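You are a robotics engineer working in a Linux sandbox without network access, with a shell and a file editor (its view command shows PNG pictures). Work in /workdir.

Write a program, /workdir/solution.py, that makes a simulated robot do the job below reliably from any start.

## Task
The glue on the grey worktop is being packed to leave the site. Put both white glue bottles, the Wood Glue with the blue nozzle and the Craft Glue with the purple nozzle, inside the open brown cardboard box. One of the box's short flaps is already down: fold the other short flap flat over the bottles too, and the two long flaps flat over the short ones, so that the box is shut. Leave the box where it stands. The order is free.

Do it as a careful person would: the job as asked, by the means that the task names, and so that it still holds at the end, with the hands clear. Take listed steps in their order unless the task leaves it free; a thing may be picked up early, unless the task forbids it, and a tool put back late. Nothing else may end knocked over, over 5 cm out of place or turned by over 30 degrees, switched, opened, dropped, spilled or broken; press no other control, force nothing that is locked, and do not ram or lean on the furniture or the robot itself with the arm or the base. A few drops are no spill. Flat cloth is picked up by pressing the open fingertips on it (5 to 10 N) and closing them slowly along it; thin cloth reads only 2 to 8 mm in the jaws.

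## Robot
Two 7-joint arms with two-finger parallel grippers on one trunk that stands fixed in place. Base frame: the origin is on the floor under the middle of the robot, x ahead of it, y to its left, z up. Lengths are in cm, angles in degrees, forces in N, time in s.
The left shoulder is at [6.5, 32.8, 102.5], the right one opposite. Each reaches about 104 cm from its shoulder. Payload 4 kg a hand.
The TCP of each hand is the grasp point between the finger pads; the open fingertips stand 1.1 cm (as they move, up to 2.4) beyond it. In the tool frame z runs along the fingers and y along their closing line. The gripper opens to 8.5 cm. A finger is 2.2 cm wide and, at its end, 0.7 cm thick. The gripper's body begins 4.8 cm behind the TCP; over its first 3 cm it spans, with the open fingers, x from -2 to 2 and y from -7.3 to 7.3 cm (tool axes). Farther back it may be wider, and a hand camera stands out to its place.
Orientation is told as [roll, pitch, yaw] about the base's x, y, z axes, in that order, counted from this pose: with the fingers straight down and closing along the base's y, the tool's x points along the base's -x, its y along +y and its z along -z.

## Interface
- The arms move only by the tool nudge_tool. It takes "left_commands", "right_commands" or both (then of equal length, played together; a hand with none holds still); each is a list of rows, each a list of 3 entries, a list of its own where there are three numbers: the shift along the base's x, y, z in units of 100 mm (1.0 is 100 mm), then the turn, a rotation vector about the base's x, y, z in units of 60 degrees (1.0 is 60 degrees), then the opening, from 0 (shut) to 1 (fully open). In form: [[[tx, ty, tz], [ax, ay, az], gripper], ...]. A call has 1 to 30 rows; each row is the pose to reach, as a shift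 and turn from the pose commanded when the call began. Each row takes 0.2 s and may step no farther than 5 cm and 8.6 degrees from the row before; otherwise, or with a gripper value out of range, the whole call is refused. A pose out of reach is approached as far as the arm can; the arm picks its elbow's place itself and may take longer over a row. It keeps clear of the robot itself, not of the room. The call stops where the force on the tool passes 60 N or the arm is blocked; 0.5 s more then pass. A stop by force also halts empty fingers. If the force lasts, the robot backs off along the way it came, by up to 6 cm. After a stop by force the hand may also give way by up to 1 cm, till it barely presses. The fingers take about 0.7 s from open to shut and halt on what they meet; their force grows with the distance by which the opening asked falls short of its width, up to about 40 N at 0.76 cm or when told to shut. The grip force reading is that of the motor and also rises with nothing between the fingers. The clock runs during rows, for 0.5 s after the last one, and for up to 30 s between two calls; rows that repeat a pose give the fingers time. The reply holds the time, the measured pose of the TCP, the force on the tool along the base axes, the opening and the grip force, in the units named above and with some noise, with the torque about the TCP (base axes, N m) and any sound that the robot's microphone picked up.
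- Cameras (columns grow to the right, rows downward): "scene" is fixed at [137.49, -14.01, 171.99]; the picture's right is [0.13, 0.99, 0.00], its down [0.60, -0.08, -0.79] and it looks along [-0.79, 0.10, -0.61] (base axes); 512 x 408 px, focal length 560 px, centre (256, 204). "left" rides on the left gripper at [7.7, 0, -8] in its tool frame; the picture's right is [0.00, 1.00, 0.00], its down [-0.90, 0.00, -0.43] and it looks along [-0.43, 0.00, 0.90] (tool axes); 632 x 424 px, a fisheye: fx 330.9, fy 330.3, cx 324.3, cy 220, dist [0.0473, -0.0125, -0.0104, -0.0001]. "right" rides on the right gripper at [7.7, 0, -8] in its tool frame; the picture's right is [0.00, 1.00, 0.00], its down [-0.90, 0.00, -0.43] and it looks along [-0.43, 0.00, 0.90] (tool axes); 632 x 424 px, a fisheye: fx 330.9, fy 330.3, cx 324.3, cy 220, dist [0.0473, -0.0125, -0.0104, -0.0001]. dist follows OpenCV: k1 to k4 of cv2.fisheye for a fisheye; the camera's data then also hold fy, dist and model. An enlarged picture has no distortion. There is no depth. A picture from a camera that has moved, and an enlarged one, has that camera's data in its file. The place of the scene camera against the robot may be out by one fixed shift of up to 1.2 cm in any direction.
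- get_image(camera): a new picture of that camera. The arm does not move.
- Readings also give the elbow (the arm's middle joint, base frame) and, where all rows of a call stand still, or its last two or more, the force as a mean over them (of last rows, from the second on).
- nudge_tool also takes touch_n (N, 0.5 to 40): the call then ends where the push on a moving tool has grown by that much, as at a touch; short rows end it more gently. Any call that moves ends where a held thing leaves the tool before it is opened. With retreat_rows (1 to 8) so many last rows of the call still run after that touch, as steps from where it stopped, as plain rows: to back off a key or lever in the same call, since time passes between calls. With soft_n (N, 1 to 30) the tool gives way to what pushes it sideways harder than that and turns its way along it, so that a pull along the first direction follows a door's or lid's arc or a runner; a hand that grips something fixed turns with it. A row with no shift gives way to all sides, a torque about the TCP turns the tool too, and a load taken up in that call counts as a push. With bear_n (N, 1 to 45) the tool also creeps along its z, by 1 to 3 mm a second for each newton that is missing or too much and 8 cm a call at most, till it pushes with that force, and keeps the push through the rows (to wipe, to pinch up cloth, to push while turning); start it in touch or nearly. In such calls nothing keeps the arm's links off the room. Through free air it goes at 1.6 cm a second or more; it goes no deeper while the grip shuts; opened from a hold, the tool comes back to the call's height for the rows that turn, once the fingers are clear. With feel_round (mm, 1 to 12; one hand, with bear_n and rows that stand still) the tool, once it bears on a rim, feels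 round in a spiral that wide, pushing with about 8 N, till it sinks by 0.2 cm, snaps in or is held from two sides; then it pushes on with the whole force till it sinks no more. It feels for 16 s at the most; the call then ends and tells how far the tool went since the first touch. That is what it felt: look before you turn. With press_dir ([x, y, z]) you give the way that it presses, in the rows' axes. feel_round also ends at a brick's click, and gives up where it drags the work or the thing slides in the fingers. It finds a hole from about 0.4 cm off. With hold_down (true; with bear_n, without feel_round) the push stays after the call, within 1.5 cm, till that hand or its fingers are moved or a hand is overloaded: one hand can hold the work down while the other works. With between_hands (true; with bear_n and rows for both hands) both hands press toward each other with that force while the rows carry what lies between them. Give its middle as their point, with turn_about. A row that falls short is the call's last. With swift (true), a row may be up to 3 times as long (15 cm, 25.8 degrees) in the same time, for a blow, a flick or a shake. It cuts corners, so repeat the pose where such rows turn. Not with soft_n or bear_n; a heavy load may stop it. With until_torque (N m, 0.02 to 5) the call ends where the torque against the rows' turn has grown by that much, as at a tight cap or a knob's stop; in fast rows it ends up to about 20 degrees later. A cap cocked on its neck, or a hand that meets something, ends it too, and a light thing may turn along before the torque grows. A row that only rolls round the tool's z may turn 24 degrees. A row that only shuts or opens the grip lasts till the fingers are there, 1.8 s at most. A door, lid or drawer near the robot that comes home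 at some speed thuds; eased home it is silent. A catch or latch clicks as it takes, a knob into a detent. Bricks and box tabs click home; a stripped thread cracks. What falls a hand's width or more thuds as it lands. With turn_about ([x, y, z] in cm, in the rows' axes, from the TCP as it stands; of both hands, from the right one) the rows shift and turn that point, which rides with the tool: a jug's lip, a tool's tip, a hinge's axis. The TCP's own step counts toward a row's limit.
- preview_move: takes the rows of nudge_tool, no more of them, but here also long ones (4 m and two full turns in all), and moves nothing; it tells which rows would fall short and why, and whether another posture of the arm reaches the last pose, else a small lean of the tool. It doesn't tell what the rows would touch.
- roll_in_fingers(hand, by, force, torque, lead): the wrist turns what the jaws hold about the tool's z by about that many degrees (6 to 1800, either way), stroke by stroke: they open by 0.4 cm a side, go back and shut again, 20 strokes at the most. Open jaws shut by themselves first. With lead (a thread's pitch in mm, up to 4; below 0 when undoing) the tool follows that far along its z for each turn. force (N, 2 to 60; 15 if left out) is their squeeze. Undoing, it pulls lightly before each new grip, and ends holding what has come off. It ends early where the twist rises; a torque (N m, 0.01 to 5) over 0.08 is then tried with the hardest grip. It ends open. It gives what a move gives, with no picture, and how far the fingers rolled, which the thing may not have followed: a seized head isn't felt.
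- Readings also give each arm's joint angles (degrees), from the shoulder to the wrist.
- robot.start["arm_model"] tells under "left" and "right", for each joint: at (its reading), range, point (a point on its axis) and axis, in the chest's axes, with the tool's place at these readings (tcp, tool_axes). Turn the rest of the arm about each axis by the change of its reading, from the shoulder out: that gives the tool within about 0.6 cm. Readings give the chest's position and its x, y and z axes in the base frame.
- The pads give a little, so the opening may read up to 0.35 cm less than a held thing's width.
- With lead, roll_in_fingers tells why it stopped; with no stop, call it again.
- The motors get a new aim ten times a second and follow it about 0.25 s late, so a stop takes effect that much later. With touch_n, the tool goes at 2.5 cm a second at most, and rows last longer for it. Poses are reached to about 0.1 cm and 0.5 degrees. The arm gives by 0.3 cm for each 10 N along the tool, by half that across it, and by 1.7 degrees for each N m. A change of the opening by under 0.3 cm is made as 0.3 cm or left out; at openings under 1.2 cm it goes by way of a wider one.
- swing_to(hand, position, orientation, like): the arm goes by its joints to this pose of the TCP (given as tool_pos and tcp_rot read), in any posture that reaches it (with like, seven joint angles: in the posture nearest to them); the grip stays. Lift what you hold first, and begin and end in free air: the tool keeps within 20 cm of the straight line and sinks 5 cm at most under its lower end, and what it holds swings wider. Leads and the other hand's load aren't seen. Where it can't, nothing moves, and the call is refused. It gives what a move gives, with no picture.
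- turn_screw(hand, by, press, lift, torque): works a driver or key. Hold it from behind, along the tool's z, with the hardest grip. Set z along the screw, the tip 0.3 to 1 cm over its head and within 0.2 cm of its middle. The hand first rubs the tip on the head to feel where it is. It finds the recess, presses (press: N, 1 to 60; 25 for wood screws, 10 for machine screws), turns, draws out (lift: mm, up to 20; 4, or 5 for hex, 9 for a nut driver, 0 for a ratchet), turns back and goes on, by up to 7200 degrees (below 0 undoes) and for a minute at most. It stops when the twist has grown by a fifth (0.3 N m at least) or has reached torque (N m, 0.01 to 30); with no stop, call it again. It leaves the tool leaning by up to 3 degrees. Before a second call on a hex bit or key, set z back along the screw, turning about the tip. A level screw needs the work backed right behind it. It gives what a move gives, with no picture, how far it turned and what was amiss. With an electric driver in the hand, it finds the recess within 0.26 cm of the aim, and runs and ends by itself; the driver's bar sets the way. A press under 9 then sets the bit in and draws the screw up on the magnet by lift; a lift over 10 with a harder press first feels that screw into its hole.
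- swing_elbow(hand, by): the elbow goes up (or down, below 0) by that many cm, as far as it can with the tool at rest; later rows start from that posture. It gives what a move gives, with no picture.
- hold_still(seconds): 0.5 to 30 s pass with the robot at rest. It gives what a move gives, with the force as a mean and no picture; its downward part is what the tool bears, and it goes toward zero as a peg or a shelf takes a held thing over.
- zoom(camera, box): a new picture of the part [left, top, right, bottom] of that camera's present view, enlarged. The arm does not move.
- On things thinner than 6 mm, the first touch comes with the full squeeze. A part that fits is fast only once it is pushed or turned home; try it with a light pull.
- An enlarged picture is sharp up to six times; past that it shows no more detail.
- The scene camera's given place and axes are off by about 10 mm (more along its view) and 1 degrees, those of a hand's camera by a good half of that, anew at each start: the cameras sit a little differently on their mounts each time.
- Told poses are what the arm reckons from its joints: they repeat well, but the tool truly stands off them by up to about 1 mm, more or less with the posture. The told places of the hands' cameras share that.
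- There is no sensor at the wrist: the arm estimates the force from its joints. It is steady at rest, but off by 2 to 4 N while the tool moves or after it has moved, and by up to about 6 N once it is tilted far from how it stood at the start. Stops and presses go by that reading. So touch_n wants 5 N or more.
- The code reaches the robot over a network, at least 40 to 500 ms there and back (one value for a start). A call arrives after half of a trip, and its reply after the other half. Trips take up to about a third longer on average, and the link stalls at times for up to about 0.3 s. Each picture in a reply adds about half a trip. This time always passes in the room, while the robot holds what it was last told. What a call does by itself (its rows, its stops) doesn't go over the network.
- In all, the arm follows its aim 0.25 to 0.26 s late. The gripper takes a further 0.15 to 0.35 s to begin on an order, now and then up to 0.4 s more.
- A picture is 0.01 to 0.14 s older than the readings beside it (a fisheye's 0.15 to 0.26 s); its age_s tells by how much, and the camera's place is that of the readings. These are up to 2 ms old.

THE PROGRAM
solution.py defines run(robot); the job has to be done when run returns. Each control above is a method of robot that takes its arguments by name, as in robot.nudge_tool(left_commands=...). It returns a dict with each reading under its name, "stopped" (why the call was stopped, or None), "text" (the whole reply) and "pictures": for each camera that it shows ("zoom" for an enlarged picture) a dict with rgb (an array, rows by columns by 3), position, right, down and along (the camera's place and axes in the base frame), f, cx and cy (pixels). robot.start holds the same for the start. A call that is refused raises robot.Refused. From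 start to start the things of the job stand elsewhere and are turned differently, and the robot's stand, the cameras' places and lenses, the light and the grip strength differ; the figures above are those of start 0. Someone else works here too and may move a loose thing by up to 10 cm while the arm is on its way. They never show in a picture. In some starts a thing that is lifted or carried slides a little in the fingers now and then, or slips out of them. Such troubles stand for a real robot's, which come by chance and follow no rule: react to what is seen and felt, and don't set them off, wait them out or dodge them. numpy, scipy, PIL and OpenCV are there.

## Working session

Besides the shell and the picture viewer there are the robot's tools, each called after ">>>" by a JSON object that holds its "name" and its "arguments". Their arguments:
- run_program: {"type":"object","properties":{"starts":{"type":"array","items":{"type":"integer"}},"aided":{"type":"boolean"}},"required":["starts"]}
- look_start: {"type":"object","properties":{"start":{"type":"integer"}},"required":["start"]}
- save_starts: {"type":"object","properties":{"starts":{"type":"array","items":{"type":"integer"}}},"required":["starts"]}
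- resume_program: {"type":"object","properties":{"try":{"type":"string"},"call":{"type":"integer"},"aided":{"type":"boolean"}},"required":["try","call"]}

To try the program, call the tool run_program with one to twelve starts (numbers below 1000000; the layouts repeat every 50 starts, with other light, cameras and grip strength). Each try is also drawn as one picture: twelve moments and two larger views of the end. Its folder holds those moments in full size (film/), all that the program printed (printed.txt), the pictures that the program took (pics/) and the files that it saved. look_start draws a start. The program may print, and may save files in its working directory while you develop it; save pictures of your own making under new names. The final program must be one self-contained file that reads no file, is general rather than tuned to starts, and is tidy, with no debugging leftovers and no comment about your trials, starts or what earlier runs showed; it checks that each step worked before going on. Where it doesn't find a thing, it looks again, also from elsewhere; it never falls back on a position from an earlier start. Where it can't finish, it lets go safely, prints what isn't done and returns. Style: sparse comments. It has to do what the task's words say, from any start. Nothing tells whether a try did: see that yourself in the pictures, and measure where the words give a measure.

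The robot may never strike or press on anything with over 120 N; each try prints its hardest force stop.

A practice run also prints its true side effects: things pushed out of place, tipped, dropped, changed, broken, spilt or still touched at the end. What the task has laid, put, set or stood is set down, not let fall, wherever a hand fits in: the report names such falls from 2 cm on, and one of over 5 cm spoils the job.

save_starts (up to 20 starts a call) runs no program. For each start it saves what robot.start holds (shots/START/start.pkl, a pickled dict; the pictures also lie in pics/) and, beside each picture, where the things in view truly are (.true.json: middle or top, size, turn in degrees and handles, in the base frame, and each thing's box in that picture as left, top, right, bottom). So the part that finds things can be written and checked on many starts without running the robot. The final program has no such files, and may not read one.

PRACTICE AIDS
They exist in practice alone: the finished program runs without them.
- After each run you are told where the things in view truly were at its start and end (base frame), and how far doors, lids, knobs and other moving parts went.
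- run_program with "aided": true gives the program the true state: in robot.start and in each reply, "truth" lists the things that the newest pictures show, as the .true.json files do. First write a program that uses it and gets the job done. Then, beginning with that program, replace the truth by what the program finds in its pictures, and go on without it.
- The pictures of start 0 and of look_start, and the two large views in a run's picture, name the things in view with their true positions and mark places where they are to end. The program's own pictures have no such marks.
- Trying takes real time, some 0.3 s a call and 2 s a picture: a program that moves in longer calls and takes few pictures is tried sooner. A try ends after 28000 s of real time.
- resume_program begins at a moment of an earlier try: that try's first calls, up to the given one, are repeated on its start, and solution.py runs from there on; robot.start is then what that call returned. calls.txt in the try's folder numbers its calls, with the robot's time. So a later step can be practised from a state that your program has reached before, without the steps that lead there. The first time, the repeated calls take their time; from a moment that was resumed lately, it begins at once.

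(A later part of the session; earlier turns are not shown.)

```bash
cd /workdir; cat > /tmp/tab.py <<'E'
import json,pickle,numpy as np,glob,sys
for i in range(30):
    s=pickle.load(open(f'shots/{i}/start.pkl','rb'))
    T={}
    for c in ['scene','left','right']:
        for t in json.load(open(f'shots/{i}/pics/000_{c}.true.json'))['things']:
            T[(t['name'],tuple(t['centre']))]=t
    print(i,'cam',s['pictures']['scene']['position'],round(s['pictures']['scene']['f']),'L',s['left_tool_pos'],s['left_tcp_rot'],'R',s['right_tool_pos'],s['right_tcp_rot'],'chest',s['chest position'])
    for k,t in sorted(T.items()):
        if 'flap' in t['name']: print('     ',t['name'][14:],t['pivot'],t['now'],end=';')
        elif 'box' in t['name']: print('     ',t['name'],t['centre'],t['size'],t['yaw'])
        else: print('\n     ',t['name'],t['centre'],t['size'],t['yaw'],t['foot_top_z'],end='')
    print()
E
python3 /tmp/tab.py
```

```text
0 cam [137.49 -14.01 171.99] 560 L [37.37, 33.62, 112.89] [0.1, 0.0, 0.1] R [37.38, -33.54, 112.92] [0.0, 0.0, 0.0] chest [0.01, 0.0, 102.47]
      cardboard box [74.5, 0.1, 101.3] [37.8, 27.8, 22.7] -95.0
      back flap [88.1, -1.1, 113.2] 45.2;      front flap [60.9, 1.3, 113.2] 45.2;      left flap [76.2, 18.7, 112.7] -90.0;      right flap [72.8, -18.5, 112.7] 30.1;
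      glue bottle [62.1, -33.9, 98.7] [6.6, 4.2, 17.5] 72.0 [90.0, 107.5]
      glue bottle [66.1, 27.3, 98.7] [6.6, 4.2, 17.5] 105.0 [90.0, 107.5]
1 cam [139.87   9.33 220.59] 560 L [37.41, 33.58, 112.93] [0.1, -0.1, 0.0] R [37.39, -33.55, 112.98] [0.1, 0.0, 0.0] chest [-0.0, -0.0, 102.51]
      cardboard box [73.3, 3.7, 101.3] [37.8, 27.8, 22.7] -10.0
      back flap [75.6, 17.2, 113.2] 45.2;      front flap [71.0, -9.8, 113.2] 45.2;      left flap [54.9, 6.8, 112.7] -90.0;      right flap [91.7, 0.6, 112.7] 30.1;
      glue bottle [79.4, 36.6, 98.7] [6.6, 4.2, 17.5] -167.0 [90.0, 107.5]
      glue bottle [91.9, -23.3, 98.7] [6.6, 4.2, 17.5] -138.0 [90.0, 107.5]
2 cam [169.08  25.53 204.03] 538 L [27.17, 59.66, 112.92] [0.0, 0.0, 0.0] R [37.37, -33.57, 112.93] [0.0, 0.0, 0.0] chest [0.0, -0.0, 102.49]
      cardboard box [70.5, 12.0, 101.3] [37.8, 27.8, 22.7] -1.0
      back flap [70.8, 25.7, 113.2] 45.2;      front flap [70.2, -1.7, 113.2] 45.2;      right flap [89.2, 11.6, 112.7] 30.1;
      glue bottle [60.0, 45.9, 98.7] [6.6, 4.2, 17.5] 145.0 [90.0, 107.5]
      glue bottle [90.0, -37.0, 98.7] [6.6, 4.2, 17.5] 49.0 [90.0, 107.5]
3 cam [138.74 -22.   180.53] 437 L [37.37, 33.55, 112.93] [0.0, -0.1, 0.0] R [37.38, -33.52, 112.93] [0.0, 0.0, 0.0] chest [-0.0, 0.01, 102.47]
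      cardboard box [71.0, 2.6, 101.3] [37.8, 27.8, 22.7] -87.0
      back flap [84.7, 3.4, 113.2] 45.2;      front flap [57.3, 1.8, 113.2] 45.2;      left flap [69.9, 21.3, 112.7] -90.0;      right flap [72.1, -16.1, 112.7] 30.1;
      glue bottle [92.9, 34.2, 98.7] [6.6, 4.2, 17.5] -70.0 [90.0, 107.5]
      glue bottle [95.5, -41.9, 98.7] [6.6, 4.2, 17.5] 41.0 [90.0, 107.5]
4 cam [118.67 -31.02 200.91] 375 L [37.4, 33.53, 112.92] [0.0, -0.1, -0.1] R [37.41, -33.54, 112.91] [0.0, -0.1, 0.0] chest [-0.01, -0.01, 102.47]
      cardboard box [68.1, -3.0, 101.3] [37.8, 27.8, 22.7] -68.0
      back flap [80.8, 2.2, 113.2] 45.2;      front flap [55.4, -8.2, 113.2] 45.2;      left flap [61.0, 14.3, 112.7] -90.0;      right flap [75.2, -20.3, 112.7] 30.1;
      glue bottle [68.7, -58.8, 98.7] [6.6, 4.2, 17.5] 142.0 [90.0, 107.5]
      glue bottle [84.9, 46.4, 98.7] [6.6, 4.2, 17.5] -24.0 [90.0, 107.5]
5 cam [118.58  62.91 209.84] 560 L [37.37, 33.55, 112.91] [0.0, -0.1, 0.0] R [37.38, -33.55, 112.91] [0.0, 0.0, 0.0] chest [-0.0, 0.01, 102.48]
      cardboard box [73.0, 5.0, 101.3] [37.8, 27.8, 22.7] 180.0
      back flap [73.0, -8.7, 113.2] 45.2;      front flap [73.0, 18.7, 113.2] 45.2;      right flap [54.3, 5.0, 112.7] 30.1;
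      glue bottle [66.4, -48.8, 98.7] [6.6, 4.2, 17.5] -169.0 [90.0, 107.5]
      glue bottle [69.2, 28.7, 98.7] [6.6, 4.2, 17.5] -108.0 [90.0, 107.5]
6 cam [ 13.89 -91.73 191.14] 560 L [25.47, 60.94, 113.06] [0.2, 0.0, -0.1] R [37.35, -33.53, 112.95] [0.1, 0.1, 0.0] chest [0.0, 0.01, 102.48]
      cardboard box [70.9, 13.6, 101.3] [37.8, 27.8, 22.7] -1.0
      back flap [71.3, 27.3, 113.2] 45.2;      front flap [70.5, -0.1, 113.2] 45.2;      right flap [89.6, 13.1, 112.7] 30.1;
      glue bottle [58.4, 57.3, 98.7] [6.6, 4.2, 17.5] 60.0 [90.0, 107.5]
      glue bottle [61.3, -13.1, 98.7] [6.6, 4.2, 17.5] -164.0 [90.0, 107.5]
7 cam [  5.63  70.84 198.39] 560 L [37.34, 33.53, 112.92] [0.0, 0.0, 0.0] R [37.42, -33.56, 112.94] [0.0, -0.1, -0.1] chest [-0.01, 0.0, 102.48]
      cardboard box [73.0, 5.0, 101.3] [37.8, 27.8, 22.7] 180.0
      back flap [73.0, -8.7, 113.2] 45.2;      front flap [73.0, 18.7, 113.2] 45.2;      right flap [54.3, 5.0, 112.7] 30.1;
      glue bottle [55.7, -24.4, 98.7] [6.6, 4.2, 17.5] 32.0 [90.0, 107.5]
      glue bottle [63.1, 31.8, 98.7] [6.6, 4.2, 17.5] -121.0 [90.0, 107.5]
8 cam [133.03 -44.03 168.29] 412 L [37.35, 33.54, 112.94] [0.0, -0.1, 0.0] R [37.37, -33.55, 112.92] [0.0, -0.1, 0.0] chest [0.02, 0.0, 102.5]
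      cardboard box [71.0, 1.3, 101.3] [37.8, 27.8, 22.7] -94.0
      back flap [84.7, 0.4, 113.2] 45.2;      front flap [57.3, 2.2, 113.2] 45.2;      left flap [72.2, 20.0, 112.7] -90.0;      right flap [69.8, -17.4, 112.7] 30.1;
      glue bottle [61.0, -47.3, 98.7] [6.6, 4.2, 17.5] 51.0 [90.0, 107.5]
      glue bottle [84.2, 38.6, 98.7] [6.6, 4.2, 17.5] -26.0 [90.0, 107.5]
9 cam [122.69  24.09 201.22] 400 L [29.34, 57.66, 112.94] [-0.1, 0.2, -0.2] R [37.4, -33.47, 112.99] [-0.1, -0.1, 0.5] chest [-0.0, 0.0, 102.49]
      cardboard box [69.2, 8.9, 101.3] [37.8, 27.8, 22.7] -99.0
      back flap [82.7, 6.7, 113.2] 45.2;      front flap [55.7, 11.1, 113.2] 45.2;      right flap [66.2, -9.6, 112.7] 30.1;
      glue bottle [57.6, 45.5, 98.7] [6.6, 4.2, 17.5] -75.0 [90.0, 107.5]
      glue bottle [75.7, -48.2, 98.7] [6.6, 4.2, 17.5] 37.0 [90.0, 107.5]
10 cam [ 89.12  83.31 185.27] 443 L [25.71, 60.8, 112.98] [0.1, -0.1, -0.1] R [37.36, -33.59, 112.96] [-0.1, -0.1, 0.0] chest [0.01, 0.01, 102.5]
      cardboard box [68.9, 12.2, 101.3] [37.8, 27.8, 22.7] 76.0
      back flap [55.6, 15.6, 113.2] 45.2;      front flap [82.2, 8.8, 113.2] 45.2;      left flap [64.3, -5.9, 112.7] -90.0;      right flap [73.5, 30.3, 112.7] 30.1;
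      glue bottle [58.4, 47.9, 98.7] [6.6, 4.2, 17.5] 54.0 [90.0, 107.5]
      glue bottle [62.1, -48.0, 98.7] [6.6, 4.2, 17.5] 35.0 [90.0, 107.5]
11 cam [129.03 103.21 192.24] 557 L [27.06, 59.84, 113.02] [0.2, -0.1, 0.0] R [37.41, -33.57, 112.96] [-0.1, -0.2, -0.1] chest [-0.01, 0.02, 102.48]
      cardboard box [68.0, 8.1, 101.3] [37.8, 27.8, 22.7] 98.0
      back flap [54.4, 6.2, 113.2] 45.2;      front flap [81.6, 10.0, 113.2] 45.2;      left flap [70.6, -10.4, 112.7] -90.0;      right flap [65.4, 26.6, 112.7] 30.1;
      glue bottle [60.0, 48.4, 98.7] [6.6, 4.2, 17.5] 87.0 [90.0, 107.5]
      glue bottle [71.9, -52.7, 98.7] [6.6, 4.2, 17.5] -22.0 [90.0, 107.5]
12 cam [ 15.05 -50.74 186.09] 386 L [37.36, 33.55, 112.92] [0.0, 0.0, 0.0] R [37.41, -33.57, 112.92] [0.0, -0.1, -0.1] chest [0.01, -0.02, 102.47]
      cardboard box [71.4, -2.9, 101.3] [37.8, 27.8, 22.7] -92.0
      back flap [85.1, -3.4, 113.2] 45.2;      front flap [57.7, -2.4, 113.2] 45.2;      left flap [72.1, 15.8, 112.7] -90.0;      right flap [70.7, -21.6, 112.7] 30.1;
      glue bottle [60.5, -50.1, 98.7] [6.6, 4.2, 17.5] -90.0 [90.0, 107.5]
      glue bottle [82.7, 46.1, 98.7] [6.6, 4.2, 17.5] -80.0 [90.0, 107.5]
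13 cam [128.75 -14.28 184.77] 438 L [37.41, 33.52, 112.96] [0.1, -0.1, 0.0] R [37.35, -33.52, 112.93] [0.0, 0.0, 0.0] chest [-0.01, -0.0, 102.48]
      cardboard box [78.0, 5.0, 101.3] [37.8, 27.8, 22.7] 180.0
      back flap [78.0, -8.7, 113.2] 45.2;      front flap [78.0, 18.7, 113.2] 45.2;      right flap [59.3, 5.0, 112.7] 30.1;
      glue bottle [64.6, -27.7, 98.7] [6.6, 4.2, 17.5] 176.0 [90.0, 107.5]
      glue bottle [89.2, 43.9, 98.7] [6.6, 4.2, 17.5] 138.0 [90.0, 107.5]
14 cam [127.87   5.74 193.89] 479 L [29.87, 58.29, 112.98] [0.1, 0.0, 0.1] R [37.39, -33.52, 112.92] [0.0, 0.0, 0.0] chest [-0.01, -0.0, 102.48]
      cardboard box [78.0, 5.0, 101.3] [37.8, 27.8, 22.7] 180.0
      back flap [78.0, -8.7, 113.2] 45.2;      front flap [78.0, 18.7, 113.2] 45.2;      right flap [59.3, 5.0, 112.7] 30.1;
      glue bottle [61.2, 48.0, 98.7] [6.6, 4.2, 17.5] 169.0 [90.0, 107.5]
      glue bottle [82.6, -30.6, 98.7] [6.6, 4.2, 17.5] 14.0 [90.0, 107.5]
15 cam [146.98  57.29 209.01] 560 L [24.07, 61.89, 112.95] [0.0, 0.0, 0.0] R [37.49, -33.53, 112.92] [-0.1, -0.2, 0.0] chest [-0.0, 0.0, 102.49]
      cardboard box [67.1, 11.9, 101.3] [37.8, 27.8, 22.7] 110.0
      back flap [54.3, 7.1, 113.2] 45.2;      front flap [79.9, 16.7, 113.2] 45.2;      right flap [60.6, 29.4, 112.7] 30.1;
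      glue bottle [56.1, -18.7, 98.7] [6.6, 4.2, 17.5] 13.0 [90.0, 107.5]
      glue bottle [59.2, 57.7, 98.7] [6.6, 4.2, 17.5] -81.0 [90.0, 107.5]
16 cam [120.98 -10.41 189.45] 440 L [37.37, 33.54, 112.93] [0.0, -0.1, -0.1] R [37.36, -33.51, 112.95] [0.0, 0.0, 0.0] chest [0.01, -0.0, 102.49]
      cardboard box [68.3, 8.6, 101.3] [37.8, 27.8, 22.7] 88.0
      back flap [54.6, 9.1, 113.2] 45.2;      front flap [82.0, 8.1, 113.2] 45.2;      left flap [67.7, -10.1, 112.7] -90.0;      right flap [68.9, 27.3, 112.7] 30.1;
      glue bottle [84.3, -40.4, 98.7] [6.6, 4.2, 17.5] 100.0 [90.0, 107.5]
      glue bottle [89.5, 29.9, 98.7] [6.6, 4.2, 17.5] 159.0 [90.0, 107.5]
17 cam [148.85 -33.14 202.33] 556 L [37.4, 33.52, 112.93] [-0.1, -0.1, 0.0] R [35.5, -44.26, 112.93] [0.0, 0.0, 0.0] chest [0.02, 0.01, 102.48]
      cardboard box [59.8, -33.0, 101.3] [37.8, 27.8, 22.7] 51.0
      back flap [49.1, -24.4, 113.2] 45.2;      front flap [70.5, -41.5, 113.2] 45.2;      left flap [48.2, -47.6, 112.7] -90.0;      right flap [71.5, -18.3, 112.7] 30.1;
      glue bottle [7.9, -74.7, 98.7] [6.6, 4.2, 17.5] 158.0 [90.0, 107.5]
      glue bottle [90.5, -21.5, 98.7] [6.6, 4.2, 17.5] 22.0 [90.0, 107.5]
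18 cam [143.96  38.89 175.57] 442 L [37.4, 33.46, 113.01] [0.0, -0.1, -0.1] R [37.37, -33.5, 112.94] [0.0, -0.1, 0.2] chest [0.01, 0.0, 102.48]
      cardboard box [74.5, 15.6, 101.3] [37.8, 27.8, 22.7] -100.0
      back flap [88.0, 13.2, 113.2] 45.2;      front flap [61.0, 18.0, 113.2] 45.2;      left flap [77.8, 34.0, 112.7] -90.0;      right flap [71.2, -2.8, 112.7] 30.1;
      glue bottle [65.0, -56.5, 98.7] [6.6, 4.2, 17.5] -74.0 [90.0, 107.5]
      glue bottle [87.5, 50.2, 98.7] [6.6, 4.2, 17.5] -141.0 [90.0, 107.5]
19 cam [ 23.27  43.05 191.94] 498 L [37.36, 33.49, 112.94] [0.1, 0.0, -0.1] R [37.39, -33.55, 112.96] [0.0, -0.1, 0.0] chest [-0.0, 0.0, 102.47]
      cardboard box [76.3, 17.9, 101.3] [37.8, 27.8, 22.7] 88.0
      back flap [62.6, 18.5, 113.2] 45.2;      front flap [90.0, 17.3, 113.2] 45.2;      right flap [77.1, 36.6, 112.7] 30.1;
      glue bottle [66.3, 43.8, 98.7] [6.6, 4.2, 17.5] 89.0 [90.0, 107.5]
      glue bottle [71.7, -20.7, 98.7] [6.6, 4.2, 17.5] 167.0 [90.0, 107.5]
20 cam [104.55  77.1  183.69] 432 L [24.56, 61.54, 112.95] [0.0, 0.0, 0.0] R [37.37, -33.48, 112.93] [-0.1, -0.1, 0.1] chest [0.0, -0.0, 102.48]
      cardboard box [66.6, 23.0, 101.3] [37.8, 27.8, 22.7] -92.0
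      back flap [80.3, 22.6, 113.2] 45.2;      front flap [52.9, 23.4, 113.2] 45.2;      right flap [66.0, 4.3, 112.7] 30.1;
      glue bottle [64.6, -50.0, 98.7] [6.6, 4.2, 17.5] 3.0 [90.0, 107.5]
      glue bottle [69.4, 54.3, 98.7] [6.6, 4.2, 17.5] -143.0 [90.0, 107.5]
21 cam [160.44 -10.83 212.97] 560 L [31.07, 56.95, 112.9] [-0.1, 0.2, 0.0] R [37.38, -33.53, 112.95] [0.0, 0.0, 0.0] chest [-0.02, 0.01, 102.47]
      cardboard box [69.9, -2.6, 101.3] [37.8, 27.8, 22.7] 76.0
      back flap [56.6, 0.7, 113.2] 45.2;      front flap [83.2, -5.9, 113.2] 45.2;      left flap [65.4, -20.8, 112.7] -90.0;      right flap [74.4, 15.6, 112.7] 30.1;
      glue bottle [65.3, 49.8, 98.7] [6.6, 4.2, 17.5] -62.0 [90.0, 107.5]
      glue bottle [68.0, -43.1, 98.7] [6.6, 4.2, 17.5] -151.0 [90.0, 107.5]
22 cam [146.95  60.19 192.04] 560 L [37.37, 33.54, 112.97] [0.0, 0.0, 0.0] R [37.3, -33.6, 112.9] [-0.1, 0.1, 0.1] chest [0.0, -0.01, 102.48]
      cardboard box [73.4, 8.6, 101.3] [37.8, 27.8, 22.7] -178.0
      back flap [73.9, -5.1, 113.2] 45.2;      front flap [72.9, 22.3, 113.2] 45.2;      right flap [54.7, 7.8, 112.7] 30.1;
      glue bottle [61.8, -39.3, 98.7] [6.6, 4.2, 17.5] 11.0 [90.0, 107.5]
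      glue bottle [68.6, 35.3, 98.7] [6.6, 4.2, 17.5] -127.0 [90.0, 107.5]
23 cam [ 34.76  61.88 171.3 ] 560 L [37.33, 33.56, 112.93] [-0.1, 0.0, 0.0] R [37.4, -33.51, 112.99] [0.0, -0.1, 0.0] chest [-0.02, 0.01, 102.47]
      cardboard box [78.0, 0.0, 101.3] [37.8, 27.8, 22.7] 180.0
      back flap [78.0, -13.7, 113.2] 45.2;      front flap [78.0, 13.7, 113.2] 45.2;      right flap [59.3, 0.0, 112.7] 30.1;
      glue bottle [64.9, -31.4, 98.7] [6.6, 4.2, 17.5] 88.0 [90.0, 107.5]
      glue bottle [69.7, 19.8, 98.7] [6.6, 4.2, 17.5] 2.0 [90.0, 107.5]
24 cam [ 69.65  73.08 170.75] 445 L [37.3, 33.48, 112.93] [0.1, 0.1, -0.2] R [37.36, -33.52, 112.91] [0.1, 0.0, 0.0] chest [0.01, -0.01, 102.49]
      cardboard box [66.7, 3.9, 101.3] [37.8, 27.8, 22.7] -103.0
      back flap [80.0, 0.7, 113.2] 45.2;      front flap [53.4, 7.1, 113.2] 45.2;      left flap [71.0, 22.1, 112.7] -90.0;      right flap [62.4, -14.3, 112.7] 30.1;
      glue bottle [64.1, 38.1, 98.7] [6.6, 4.2, 17.5] 61.0 [90.0, 107.5]
      glue bottle [78.5, -45.3, 98.7] [6.6, 4.2, 17.5] -134.0 [90.0, 107.5]
25 cam [104.02  92.33 169.52] 438 L [47.24, 48.57, 112.96] [0.1, -0.1, 0.0] R [37.41, -33.52, 112.96] [0.1, -0.1, -0.1] chest [-0.0, -0.01, 102.5]
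      cardboard box [48.3, 48.9, 101.3] [37.8, 27.8, 22.7] 157.0
      back flap [43.0, 36.2, 113.2] 45.2;      front flap [53.6, 61.5, 113.2] 45.2;      left flap [65.6, 41.7, 112.7] -90.0;      right flap [31.0, 56.0, 112.7] 30.1;
      glue bottle [16.7, 71.7, 98.7] [6.6, 4.2, 17.5] -43.0 [90.0, 107.5]
      glue bottle [74.8, 6.8, 98.7] [6.6, 4.2, 17.5] -150.0 [90.0, 107.5]
      sealant gun [63.5, 77.4, 92.1] [5.3, 37.6, 15.3] 45.0 [88.5, 95.6]Traceback (most recent call last):
  File "/tmp/tab.py", line 12, in <module>
    else: print('\n     ',t['name'],t['centre'],t['size'],t['yaw'],t['foot_top_z'],end='')
                                                ~^^^^^^^^
KeyError: 'size'
```

>>> {"name": "save_starts", "arguments": {"starts": [30,31,32,33,34,35,36,37,38,39,40,41,42,43,44,45,46,47,48,49]}}

```text
shots/30: start.pkl, pics/000_scene.true.json, pics/000_right.true.json, pics/000_left.true.json
shots/31: start.pkl, pics/000_scene.true.json, pics/000_right.true.json, pics/000_left.true.json
shots/32: start.pkl, pics/000_scene.true.json, pics/000_right.true.json, pics/000_left.true.json
shots/33: start.pkl, pics/000_scene.true.json, pics/000_right.true.json, pics/000_left.true.json
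shots/34: start.pkl, pics/000_scene.true.json, pics/000_right.true.json, pics/000_left.true.json
shots/35: start.pkl, pics/000_scene.true.json, pics/000_right.true.json, pics/000_left.true.json
shots/36: start.pkl, pics/000_scene.true.json, pics/000_right.true.json, pics/000_left.true.json
shots/37: start.pkl, pics/000_scene.true.json, pics/000_right.true.json, pics/000_left.true.json
shots/38: start.pkl, pics/000_scene.true.json, pics/000_right.true.json, pics/000_left.true.json
shots/39: start.pkl, pics/000_scene.true.json, pics/000_right.true.json, pics/000_left.true.json
shots/40: start.pkl, pics/000_scene.true.json, pics/000_right.true.json, pics/000_left.true.json
shots/41: start.pkl, pics/000_scene.true.json, pics/000_right.true.json, pics/000_left.true.json
shots/42: start.pkl, pics/000_scene.true.json, pics/000_right.true.json, pics/000_left.true.json
shots/43: start.pkl, pics/000_scene.true.json, pics/000_right.true.json, pics/000_left.true.json
shots/44: start.pkl, pics/000_scene.true.json, pics/000_right.true.json, pics/000_left.true.json
shots/45: start.pkl, pics/000_scene.true.json, pics/000_right.true.json, pics/000_left.true.json
shots/46: start.pkl, pics/000_scene.true.json, pics/000_right.true.json, pics/000_left.true.json
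shots/47: start.pkl, pics/000_scene.true.json, pics/000_right.true.json, pics/000_left.true.json
shots/48: start.pkl, pics/000_scene.true.json, pics/000_right.true.json, pics/000_left.true.json
shots/49: start.pkl, pics/000_scene.true.json, pics/000_right.true.json, pics/000_left.true.json
```

```bash
cd /workdir; cat > /tmp/tab.py <<'E'
import json,pickle,numpy as np,glob,sys
for i in range(25,50):
    s=pickle.load(open(f'shots/{i}/start.pkl','rb'))
    T={}
    for c in ['scene','left','right']:
        for t in json.load(open(f'shots/{i}/pics/000_{c}.true.json'))['things']:
            T[(t['name'],tuple(t['centre']))]=t
    print(i,'cam',s['pictures']['scene']['position'],round(s['pictures']['scene']['f']),'L',s['left_tool_pos'],'R',s['right_tool_pos'])
    for k,t in sorted(T.items()):
        if 'flap' in t['name']: 
            if t['now'] not in (45.2,30.1,-90): print('     ',t['name'][14:],t['pivot'],t['now'],end=';')
        elif 'box' in t['name']: print('     ',t['name'],t['centre'],t['size'],t['yaw'],end='')
        elif 'glue bottle'==t['name']: print('  b',t['centre'],t['yaw'],end='')
        else: print('\n     ',t['name'],t['centre'],t.get('size'),t.get('yaw'),end='')
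    print()
E
python3 /tmp/tab.py
```

```text
25 cam [104.02  92.33 169.52] 438 L [47.24, 48.57, 112.96] R [37.41, -33.52, 112.96]
      cardboard box [48.3, 48.9, 101.3] [37.8, 27.8, 22.7] 157.0  b [16.7, 71.7, 98.7] -43.0  b [74.8, 6.8, 98.7] -150.0
      sealant gun [63.5, 77.4, 92.1] [5.3, 37.6, 15.3] 45.0
      sealant gun trigger [53.7, 84.4, 91.8] None None
26 cam [124.51 -36.84 178.26] 412 L [37.37, 33.59, 112.95] R [37.34, -33.52, 112.92]
      cardboard box [78.0, 0.0, 101.3] [37.8, 27.8, 22.7] 180.0  b [75.4, -38.1, 98.7] 18.0  b [79.5, 53.7, 98.7] 68.0
27 cam [ 58.86  73.16 163.54] 494 L [37.36, 33.52, 112.93] R [37.37, -33.51, 112.91]
      cardboard box [72.7, -1.6, 101.3] [37.8, 27.8, 22.7] 79.0  b [70.2, 28.3, 98.7] 51.0  b [72.7, -50.6, 98.7] 136.0
28 cam [132.21   9.46 182.9 ] 457 L [37.3, 33.47, 112.93] R [37.36, -33.53, 112.92]
      cardboard box [72.8, -6.2, 101.3] [37.8, 27.8, 22.7] -177.0  b [73.0, -53.1, 98.7] -131.0  b [78.3, 27.4, 98.7] 143.0
29 cam [ 71.6   74.34 166.06] 467 L [37.36, 33.5, 112.92] R [37.42, -33.53, 113.0]
      cardboard box [71.6, 10.5, 101.3] [37.8, 27.8, 22.7] 95.0  b [62.1, -41.8, 98.7] -42.0  b [92.1, 32.9, 98.7] -20.0
30 cam [ 93.9  -75.83 172.62] 441 L [28.51, 58.51, 112.97] R [37.4, -33.53, 112.93]
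      cardboard box [68.3, 10.3, 101.3] [37.8, 27.8, 22.7] -66.0  b [57.0, -44.0, 98.7] 35.0  b [59.3, 53.9, 98.7] -99.0
31 cam [ 40.76 -56.22 181.46] 560 L [37.34, 33.59, 112.91] R [37.38, -33.57, 112.97]
      cardboard box [83.0, 5.0, 101.3] [37.8, 27.8, 22.7] 180.0  b [63.2, 26.6, 98.7] -75.0  b [74.4, -21.6, 98.7] 148.0
32 cam [ 51.46  70.6  179.91] 434 L [37.39, 33.53, 112.98] R [37.36, -33.5, 112.95]
      cardboard box [68.0, 16.9, 101.3] [37.8, 27.8, 22.7] 11.0  b [67.4, -43.6, 98.7] 99.0  b [77.5, 43.7, 98.7] -86.0
33 cam [125.09  10.47 197.92] 451 L [37.39, 33.51, 112.98] R [37.37, -33.55, 112.94]
      cardboard box [75.9, 17.6, 101.3] [37.8, 27.8, 22.7] -87.0  b [74.7, 54.8, 98.7] 153.0  b [88.3, -26.0, 98.7] 112.0
34 cam [200.96 -18.01 198.1 ] 560 L [37.33, 33.5, 112.93] R [37.36, -33.53, 112.89]
      cardboard box [73.0, 0.0, 101.3] [37.8, 27.8, 22.7] 180.0  b [59.2, -26.6, 98.7] 152.0  b [80.1, 31.2, 98.7] 89.0
35 cam [130.94  66.1  211.85] 560 L [37.43, 33.48, 112.96] R [37.39, -33.46, 112.93]
      cardboard box [65.1, 21.4, 101.3] [37.8, 27.8, 22.7] -1.0  b [67.3, -21.0, 98.7] -59.0  b [72.7, 48.7, 98.7] -44.0
36 cam [125.24 -15.95 186.98] 408 L [37.36, 33.49, 112.96] R [37.36, -33.61, 112.93]
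      cardboard box [68.3, -7.8, 101.3] [37.8, 27.8, 22.7] 91.0  b [68.6, -47.3, 98.7] 79.0  b [69.7, 42.5, 98.7] -53.0
37 cam [ 30.11  84.34 200.65] 560 L [37.38, 33.53, 112.94] R [37.36, -33.61, 112.92]
      cardboard box [83.0, 0.0, 101.3] [37.8, 27.8, 22.7] 180.0  b [62.7, -30.1, 98.7] 118.0  b [80.0, 24.9, 98.7] 53.0
38 cam [110.25 -50.14 173.45] 444 L [37.29, 33.51, 112.91] R [37.43, -33.57, 112.91]
      cardboard box [70.9, -8.3, 101.3] [37.8, 27.8, 22.7] -90.0  b [73.1, -32.3, 98.7] 30.0  b [87.1, 35.0, 98.7] 73.0
      piece of cornice with a glued bead [69.0, 51.0, 91.7] [30.0, 10.0, 3.4] -93.0
39 cam [ 64.94  80.39 167.92] 414 L [37.38, 33.54, 112.94] R [37.37, -33.53, 112.93]
      cardboard box [71.5, 4.7, 101.3] [37.8, 27.8, 22.7] 90.0  b [73.3, -47.0, 98.7] -122.0  b [83.0, 45.5, 98.7] 158.0
40 cam [112.19  50.73 225.51] 560 L [37.39, 33.57, 112.94] R [37.33, -33.57, 112.92]
      cardboard box [78.0, 0.0, 101.3] [37.8, 27.8, 22.7] 180.0  b [55.9, 31.7, 98.7] 141.0  b [64.1, -57.3, 98.7] -89.0
41 cam [123.96  17.61 184.47] 456 L [37.36, 33.55, 112.92] R [37.38, -33.54, 112.94]
      cardboard box [71.6, -5.0, 101.3] [37.8, 27.8, 22.7] 86.0  b [78.7, 31.3, 98.7] 171.0  b [83.6, -41.0, 98.7] -28.0
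42 cam [139.33 -42.8  208.65] 547 L [37.36, 33.52, 112.95] R [37.4, -33.43, 112.91]
      cardboard box [62.1, 10.5, 101.3] [37.8, 27.8, 22.7] -5.0  b [68.4, -38.5, 98.7] 38.0  b [82.1, 45.7, 98.7] -107.0
43 cam [139.16  19.32 167.29] 507 L [37.34, 33.54, 112.92] R [37.33, -33.54, 112.92]
      cardboard box [68.4, 8.7, 101.3] [37.8, 27.8, 22.7] 9.0  b [77.3, -24.6, 98.7] -42.0  b [80.8, 38.3, 98.7] 57.0
44 cam [ 39.46  86.47 201.23] 560 L [37.39, 33.51, 112.97] R [37.35, -33.54, 112.91]
      cardboard box [78.0, 0.0, 101.3] [37.8, 27.8, 22.7] 180.0  b [62.8, -42.4, 98.7] -106.0  b [82.0, 18.9, 98.7] 21.0
45 cam [  9.34  62.05 197.18] 560 L [21.68, 63.35, 113.04] R [37.45, -33.46, 112.93]
      cardboard box [65.0, 25.6, 101.3] [37.8, 27.8, 22.7] 3.0  b [60.3, -31.3, 98.7] 28.0  b [63.0, 54.8, 98.7] 12.0
46 cam [ 35.31 -65.5  167.98] 547 L [37.36, 33.54, 112.95] R [37.35, -33.51, 112.91]
      cardboard box [83.0, 5.0, 101.3] [37.8, 27.8, 22.7] 180.0  b [60.8, 24.3, 98.7] 61.0  b [67.7, -21.1, 98.7] 116.0
47 cam [120.24 -32.83 181.72] 499 L [37.41, 33.58, 112.89] R [37.34, -33.52, 112.94]
      cardboard box [73.9, -0.1, 101.3] [37.8, 27.8, 22.7] -91.0  b [66.4, -33.0, 98.7] -137.0  b [82.1, 31.1, 98.7] -20.0
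48 cam [148.18  47.66 198.48] 560 L [37.35, 33.62, 112.99] R [37.34, -33.56, 112.91]
      cardboard box [71.4, 1.2, 101.3] [37.8, 27.8, 22.7] -104.0  b [85.6, 37.6, 98.7] -173.0  b [86.6, -33.0, 98.7] 3.0
49 cam [143.8  -14.93 164.03] 464 L [37.32, 33.51, 112.93] R [37.37, -33.54, 112.94]
      cardboard box [73.2, 0.9, 101.3] [37.8, 27.8, 22.7] -75.0  b [70.3, -40.5, 98.7] 142.0  b [79.5, 31.3, 98.7] 112.0
```

```bash
cd /workdir; python3 -c "
from PIL import Image, ImageDraw
for k in range(3):
    W=Image.new('RGB',(512*4,408*3))
    for j in range(10):
        i=20+k*10+j
        im=Image.open(f'shots/{i}/pics/000_scene.png').convert('RGB'); ImageDraw.Draw(im).text((5,5),str(i),fill=(255,255,0))
        W.paste(im,((j%4)*512,(j//4)*408))
    W.save(f'/tmp/m{k}.png')
"; python3 -c "import matplotlib" ; python3 -c "import cv2,scipy,numpy;print(cv2.__version__,scipy.__version__,numpy.__version__)"; which gcc g++
```

```text
4.12.0 1.16.1 2.3.5Traceback (most recent call last):
  File "<string>", line 1, in <module>
    import matplotlib
ModuleNotFoundError: No module named 'matplotlib'
which: no gcc in (/usr/local/sbin:/usr/local/bin:/usr/sbin:/usr/bin:/sbin:/bin)
which: no g++ in (/usr/local/sbin:/usr/local/bin:/usr/sbin:/usr/bin:/sbin:/bin)
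```

View /tmp/m0.png

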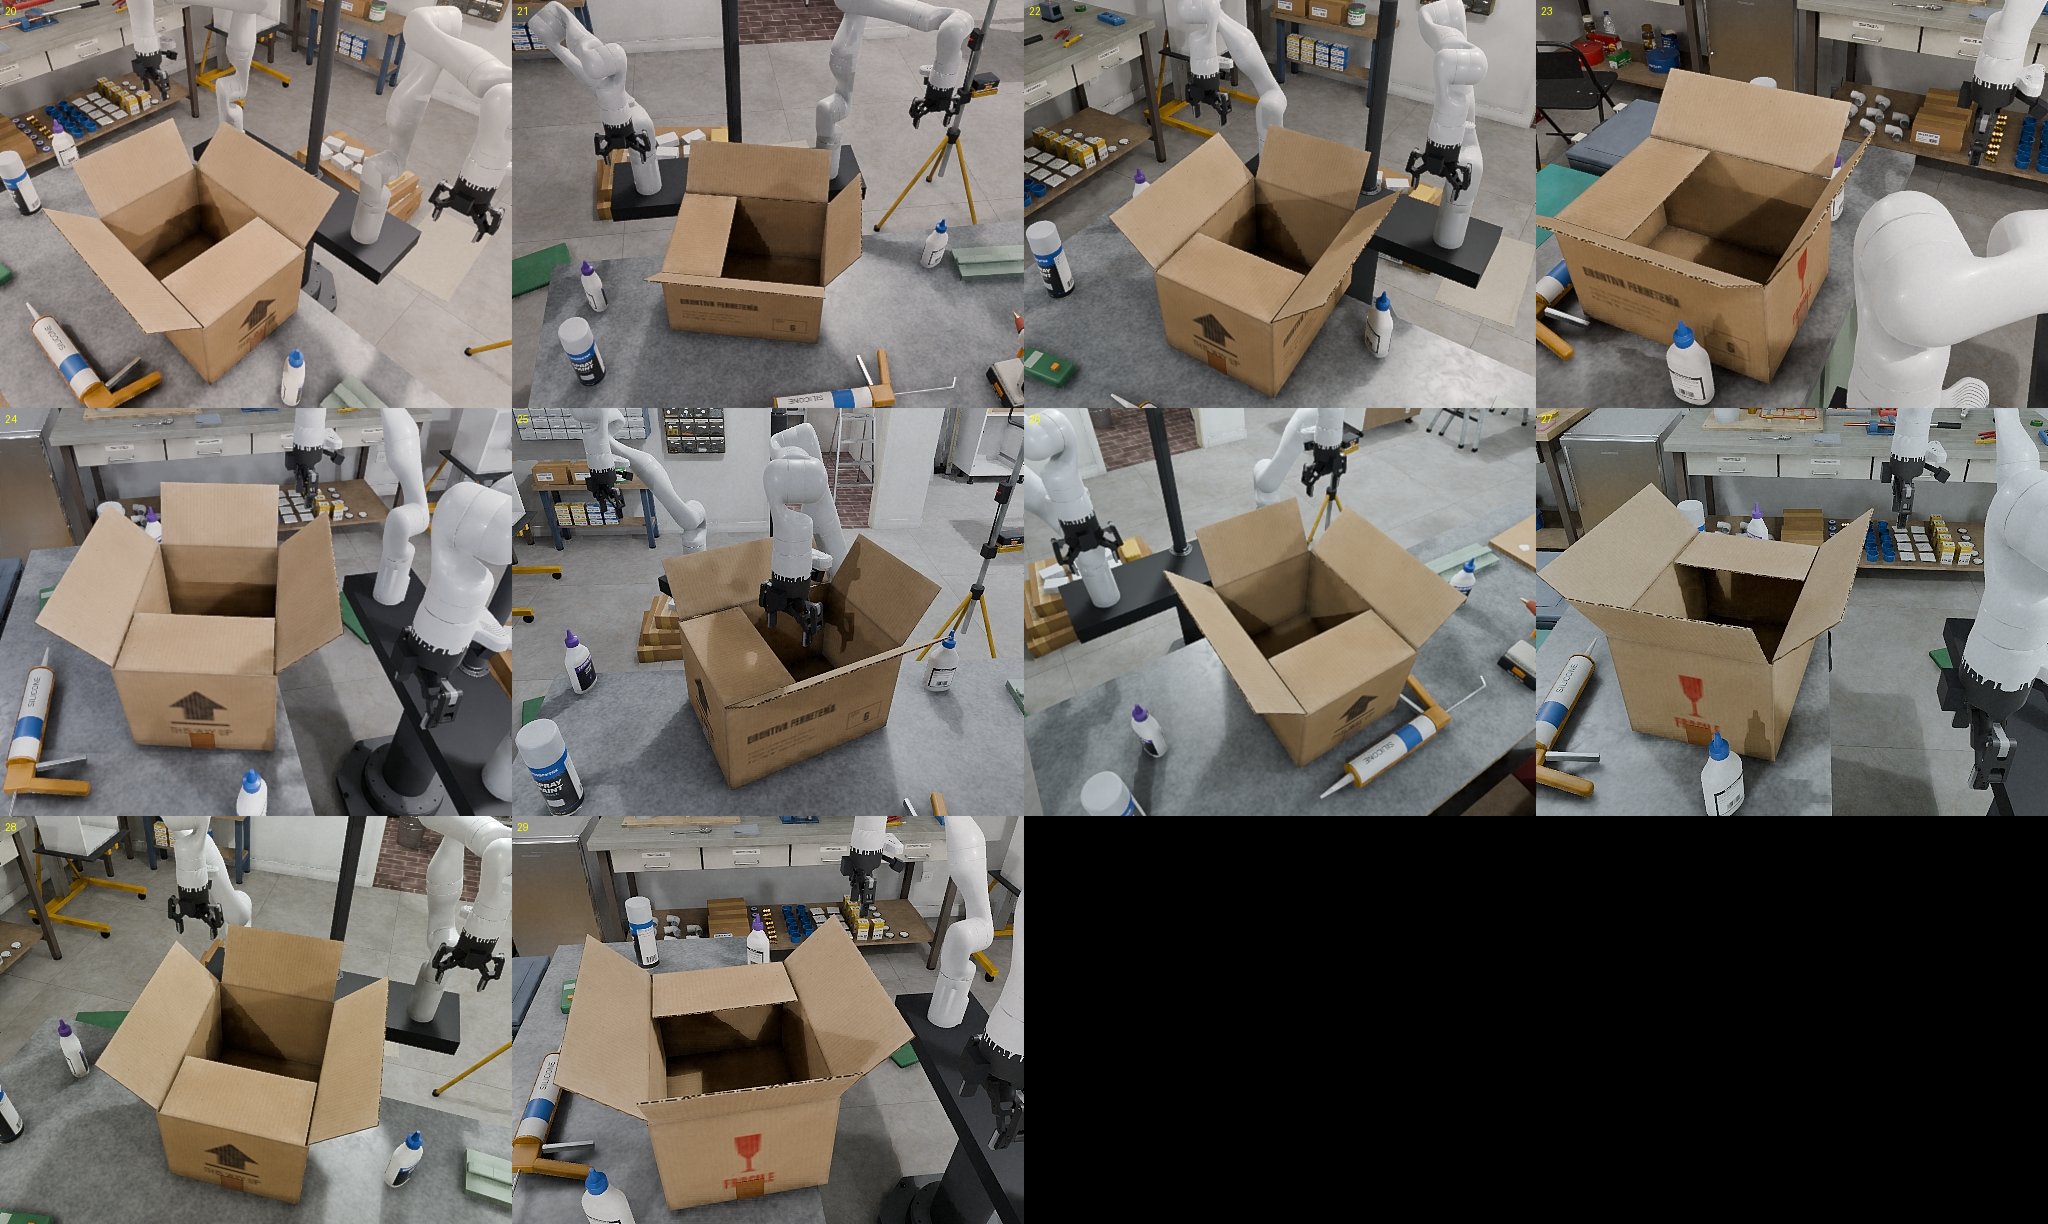

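```bash
mkdir -p /workdir/dev; cd /workdir; cat > dev/lib0.py <<'E'
import numpy as np, pickle, json
from scipy.spatial.transform import Rotation as Rot, Slerp
R0=np.diag([-1.,1,-1])
def rpy2R(a): return Rot.from_euler('xyz',a,degrees=True).as_matrix()@R0
def R2rpy(R): return Rot.from_matrix(R@R0).as_euler('xyz',degrees=True)
def tool(az,tilt,roll=0):
    # camera on the far/top side at roll 0
    return Rot.from_euler('ZYZ',[az,-tilt,180+roll],degrees=True).as_matrix()@R0
class B:
    def __init__(s,robot):
        s.r=robot; s.last=robot.start; s.g={'left':1.,'right':1.}; s.log=[]
    def pose(s,h): return np.array(s.last[h+'_tool_pos']),rpy2R(s.last[h+'_tcp_rot'])
    def note(s,r,tag=''):
        if 'left_tool_pos' in r: s.last=r
        s.log.append({k:v for k,v in r.items() if k!='pictures'}|{'tag':tag})
        return r
    def path(s,h,poses,g=None,step=4.,astep=7.,**kw):
        if g is not None: s.g[h]=g
        p,R=s.pose(h); out=[]
        for q,Q in poses:
            q=np.array(q,float); Q=R if Q is None else Q
            rv=Rot.from_matrix(Q@R.T).as_rotvec()
            n=max(1,int(np.ceil(max(np.linalg.norm(q-p)/step,np.degrees(np.linalg.norm(rv))/astep))))
            for i in range(1,n+1): out.append((p+(q-p)*i/n,Rot.from_rotvec(rv*i/n).as_matrix()@R))
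            p,R=q,Q
        for k in range(0,len(out),30):
            p,R=s.pose(h)
            rows=[[((q-p)/10).tolist(),(Rot.from_matrix(Q@R.T).as_rotvec(degrees=True)/60).tolist(),s.g[h]] for q,Q in out[k:k+30]]
            r=s.note(s.r.nudge_tool(**{h+'_commands':rows},**kw),'nudge')
            if r['stopped']: print('STOPPED',r['stopped']); break
        return r
    def go(s,h,p,R=None,**kw): return s.path(h,[(p,R)],**kw)
    def grip(s,h,g):
        s.g[h]=g
        return s.note(s.r.nudge_tool(**{h+'_commands':[[[0,0,0],[0,0,0],g]]}))
    def show(s,h,tag=''):
        l=s.last; print(tag,l['time_s'],l[h+'_tool_pos'],l[h+'_tcp_rot'],'F',l[h+'_contact_force'],'T',l[h+'_wrist_torque'],'w',l[h+'_gripper_width'],l[h+'_gripper_force'],'q',l[h+'_joint angles'],'el',l[h+'_elbow'],l['stopped'])
    def zoom_at(s,p,half,cam='scene'):
        c=s.r.start['pictures']['scene']; d=np.array(p)-c['position']; z=d@c['along']
        u=c['cx']+c['f']*(d@c['right'])/z; v=c['cy']+c['f']*(d@c['down'])/z; h=c['f']*half/z
        return s.r.zoom(camera='scene',box=[int(max(0,u-h)),int(max(0,v-h)),int(min(512,u+h)),int(min(408,v+h))])
E
cat dev/lib0.py > solution.py; cat >> solution.py <<'E'
def run(robot):
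    b=B(robot)
    print([m for m in dir(robot) if not m.startswith('_')])
    print(robot.start.get('truth'))
    z=b.zoom_at([70.2,28.3,99],11); print(z.keys(), z['text'], {k:(v.shape if k=='rgb' else v) for k,v in z['pictures']['zoom'].items()})
    b.go('left',[37,33,135]); b.show('left')
    # hand seen from its side and from its front
    c=robot.start['pictures']['scene']
    P=np.array([52,25,128.])
    r=b.go('left',P,tool(0,0,180)); b.show('left'); print(r['text'], list(r['pictures']))
    b.zoom_at(P+[0,0,8],18)
    b.go('left',P,tool(0,0,90)); b.show('left')
    b.zoom_at(P+[0,0,8],18)
    b.grip('left',0); b.show('left')
    b.zoom_at(P+[0,0,8],18)
    b.go('left',P,tool(0,0,0)); b.show('left')
    b.zoom_at(P+[0,0,8],18)
    r=robot.preview_move(left_commands=[[[2,0,0],[0,0,0],0],[[6,0,0],[0,0,0],0]]); print(r)
    r=robot.get_image(camera='left'); print(r.keys(), r['text'])
    r=robot.swing_elbow(hand='left',by=-8); print(r['text']); b.note(r)
    r=robot.swing_to(hand='left',position=[45,45,135],orientation=R2rpy(tool(0,60)).tolist()); print(r['text']); b.note(r)
    robot.get_image(camera='left')
E
```

```text
(no output)
```

>>> {"name": "run_program", "arguments": {"starts": [27], "aided": true}}

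```text
start 27: the program ran to its end; ended at 26 s after 15 calls; force stops 0; side effects: none; picture: runs/004_start27/film.png
truly, at the start (base frame, cm): glue bottle middle [70.2, 28.3, 98.7], turned 51.0 degrees; cardboard box middle [72.7, -1.6, 101.3], turned 79.0 degrees; glue bottle middle [72.7, -50.6, 98.7], turned 136.0 degrees; cardboard box right flap middle [77.1, 20.1, 118.7], turned to 30.1 degrees (shut -90.0, open 60.0); cardboard box back flap middle [54.5, 2.1, 118.0], turned to 45.2 degrees (shut -90.0, open 60.0); cardboard box front flap middle [90.9, -5.3, 118.0], turned to 45.2 degrees (shut -90.0, open 60.0); cardboard box left flap middle [70.3, -13.2, 112.7], turned to -90.0 degrees (shut -90.0, open 60.0)
truly, at the end (base frame, cm): glue bottle middle [70.2, 28.3, 98.7], turned 51.0 degrees; cardboard box middle [72.7, -1.6, 101.3], turned 79.0 degrees; glue bottle middle [72.7, -50.6, 98.7], turned 136.0 degrees; cardboard box right flap middle [77.1, 20.1, 118.7], turned to 30.1 degrees (shut -90.0, open 60.0); cardboard box back flap middle [54.5, 2.1, 118.0], turned to 45.2 degrees (shut -90.0, open 60.0); cardboard box front flap middle [90.9, -5.3, 118.0], turned to 45.2 degrees (shut -90.0, open 60.0); cardboard box left flap middle [70.3, -13.2, 112.7], turned to -90.0 degrees (shut -90.0, open 60.0)
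truly, parts that move: cardboard box right flap turns from -90 (shut) to 60 (open) degrees: 30.1 at the start, 30.1 to 30.1 on the way, 30.1 at the end; cardboard box back flap turns from -90 (shut) to 60 (open) degrees: 45.2 at the start, 45.2 to 45.2 on the way, 45.2 at the end; cardboard box front flap turns from -90 (shut) to 60 (open) degrees: 45.2 at the start, 45.2 to 45.2 on the way, 45.2 at the end; cardboard box left flap turns from -90 (shut) to 60 (open) degrees: -90 at the start, -90 to -90 on the way, -90 at the end
36.0, 'tilt': 0, 'foot_top_z': [90.0, 107.5]}, {'name': 'cardboard box right flap', 'centre': [77.1, 20.1, 118.7], 'handles': [[77.7, 23.2, 124.1]], 'moves': 'turns', 'axis': [-0.98, 0.2, 0.0], 'pivot': [76.4, 16.7, 112.7], 'now': 30.1, 'shut_open': [-90.0, 60.0]}, {'name': 'cardboard box back flap', 'centre': [54.5, 2.1, 118.0], 'handles': [[50.2, 3.0, 122.4]], 'moves': 'turns', 'axis': [-0.2, -0.98, 0.0], 'pivot': [59.3, 1.1, 113.2], 'now': 45.2, 'shut_open': [-90.0, 60.0]}, {'name': 'cardboard box front flap', 'centre': [90.9, -5.3, 118.0], 'handles': [[95.2, -6.2, 122.4]], 'moves': 'turns', 'axis': [0.2, 0.98, 0.0], 'pivot': [86.1, -4.3, 113.2], 'now': 45.2, 'shut_open': [-90.0, 60.0]}, {'name': 'cardboard box left flap', 'centre': [70.3, -13.2, 112.7], 'handles': [[71.6, -7.1, 112.7]], 'moves': 'turns', 'axis': [0.98, -0.2, 0.0], 'pivot': [69.0, -19.9, 112.7], 'now': -90.0, 'shut_open': [-90.0, 60.0]}], 'pictures': {}}
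dict_keys(['stopped', 'text', 'taken', 'truth', 'pictures']) taken
time_s: 15.4
left_tool_pos: [43.86, 29.45, 127.41]
left_tcp_rot: [0.4, -1.0, -44.3]
left_contact_force: [-0.3, 1.5, -1.1]
left_wrist_torque: [-0.21, 0.07, -0.02]
left_gripper_width: 0.0
left_gripper_force: 18.0
left_joint angles: [-173.8, -13.6, -172.1, 48.0, -2.6, 117.6, -135.4]
left_elbow: [15.69, 30.1, 143.41]
left hand out of reach, approached as far as the arm can: row 1
right_tool_pos: [37.37, -33.51, 112.91]
right_tcp_rot: [0.1, 0.0, -0.2]
right_contact_force: [0.6, 0.4, 1.6]
right_wrist_torque: [-0.25, 0.01, -0.15]
right_gripper_width: 8.53
right_gripper_force: 0.1
right_joint angles: [104.2, -27.6, 70.2, 92.9, 26.0, 96.4, 146.6]
right_elbow: [11.6, -51.1, 140.0]
chest position: [-0.0, -0.0, 102.49]
chest axes: [[1.0, 0.0, 0.0], [0.0, 1.0, 0.0], [0.0, 0.0, 1.0]]
time_s: 25.6
left_tool_pos: [45.0, 44.96, 135.0]
left_tcp_rot: [0.0, 59.9, -179.8]
left_contact_force: [-0.8, 1.9, -2.2]
left_wrist_torque: [-0.28, -0.39, -0.28]
left_gripper_width: 0.0
left_gripper_force: 18.6
left_joint angles: [-29.2, -19.1, 8.3, 93.8, -35.7, 57.8, 44.0]
left_elbow: [-6.2, 26.78, 142.31]
right_tool_pos: [37.37, -33.51, 112.91]
right_tcp_rot: [0.1, 0.0, -0.2]
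right_contact_force: [1.3, 1.3, 1.8]
right_wrist_torque: [-0.42, -0.04, -0.15]
right_gripper_width: 8.53
right_gripper_force: 0.1
right_joint angles: [104.2, -27.6, 70.2, 92.9, 26.0, 96.4, 146.6]
right_elbow: [11.6, -51.12, 140.11]
chest position: [-0.0, -0.0, 102.49]
chest axes: [[1.0, 0.0, 0.0], [0.0, 1.0, 0.0], [0.0, 0.0, 1.0]]
```

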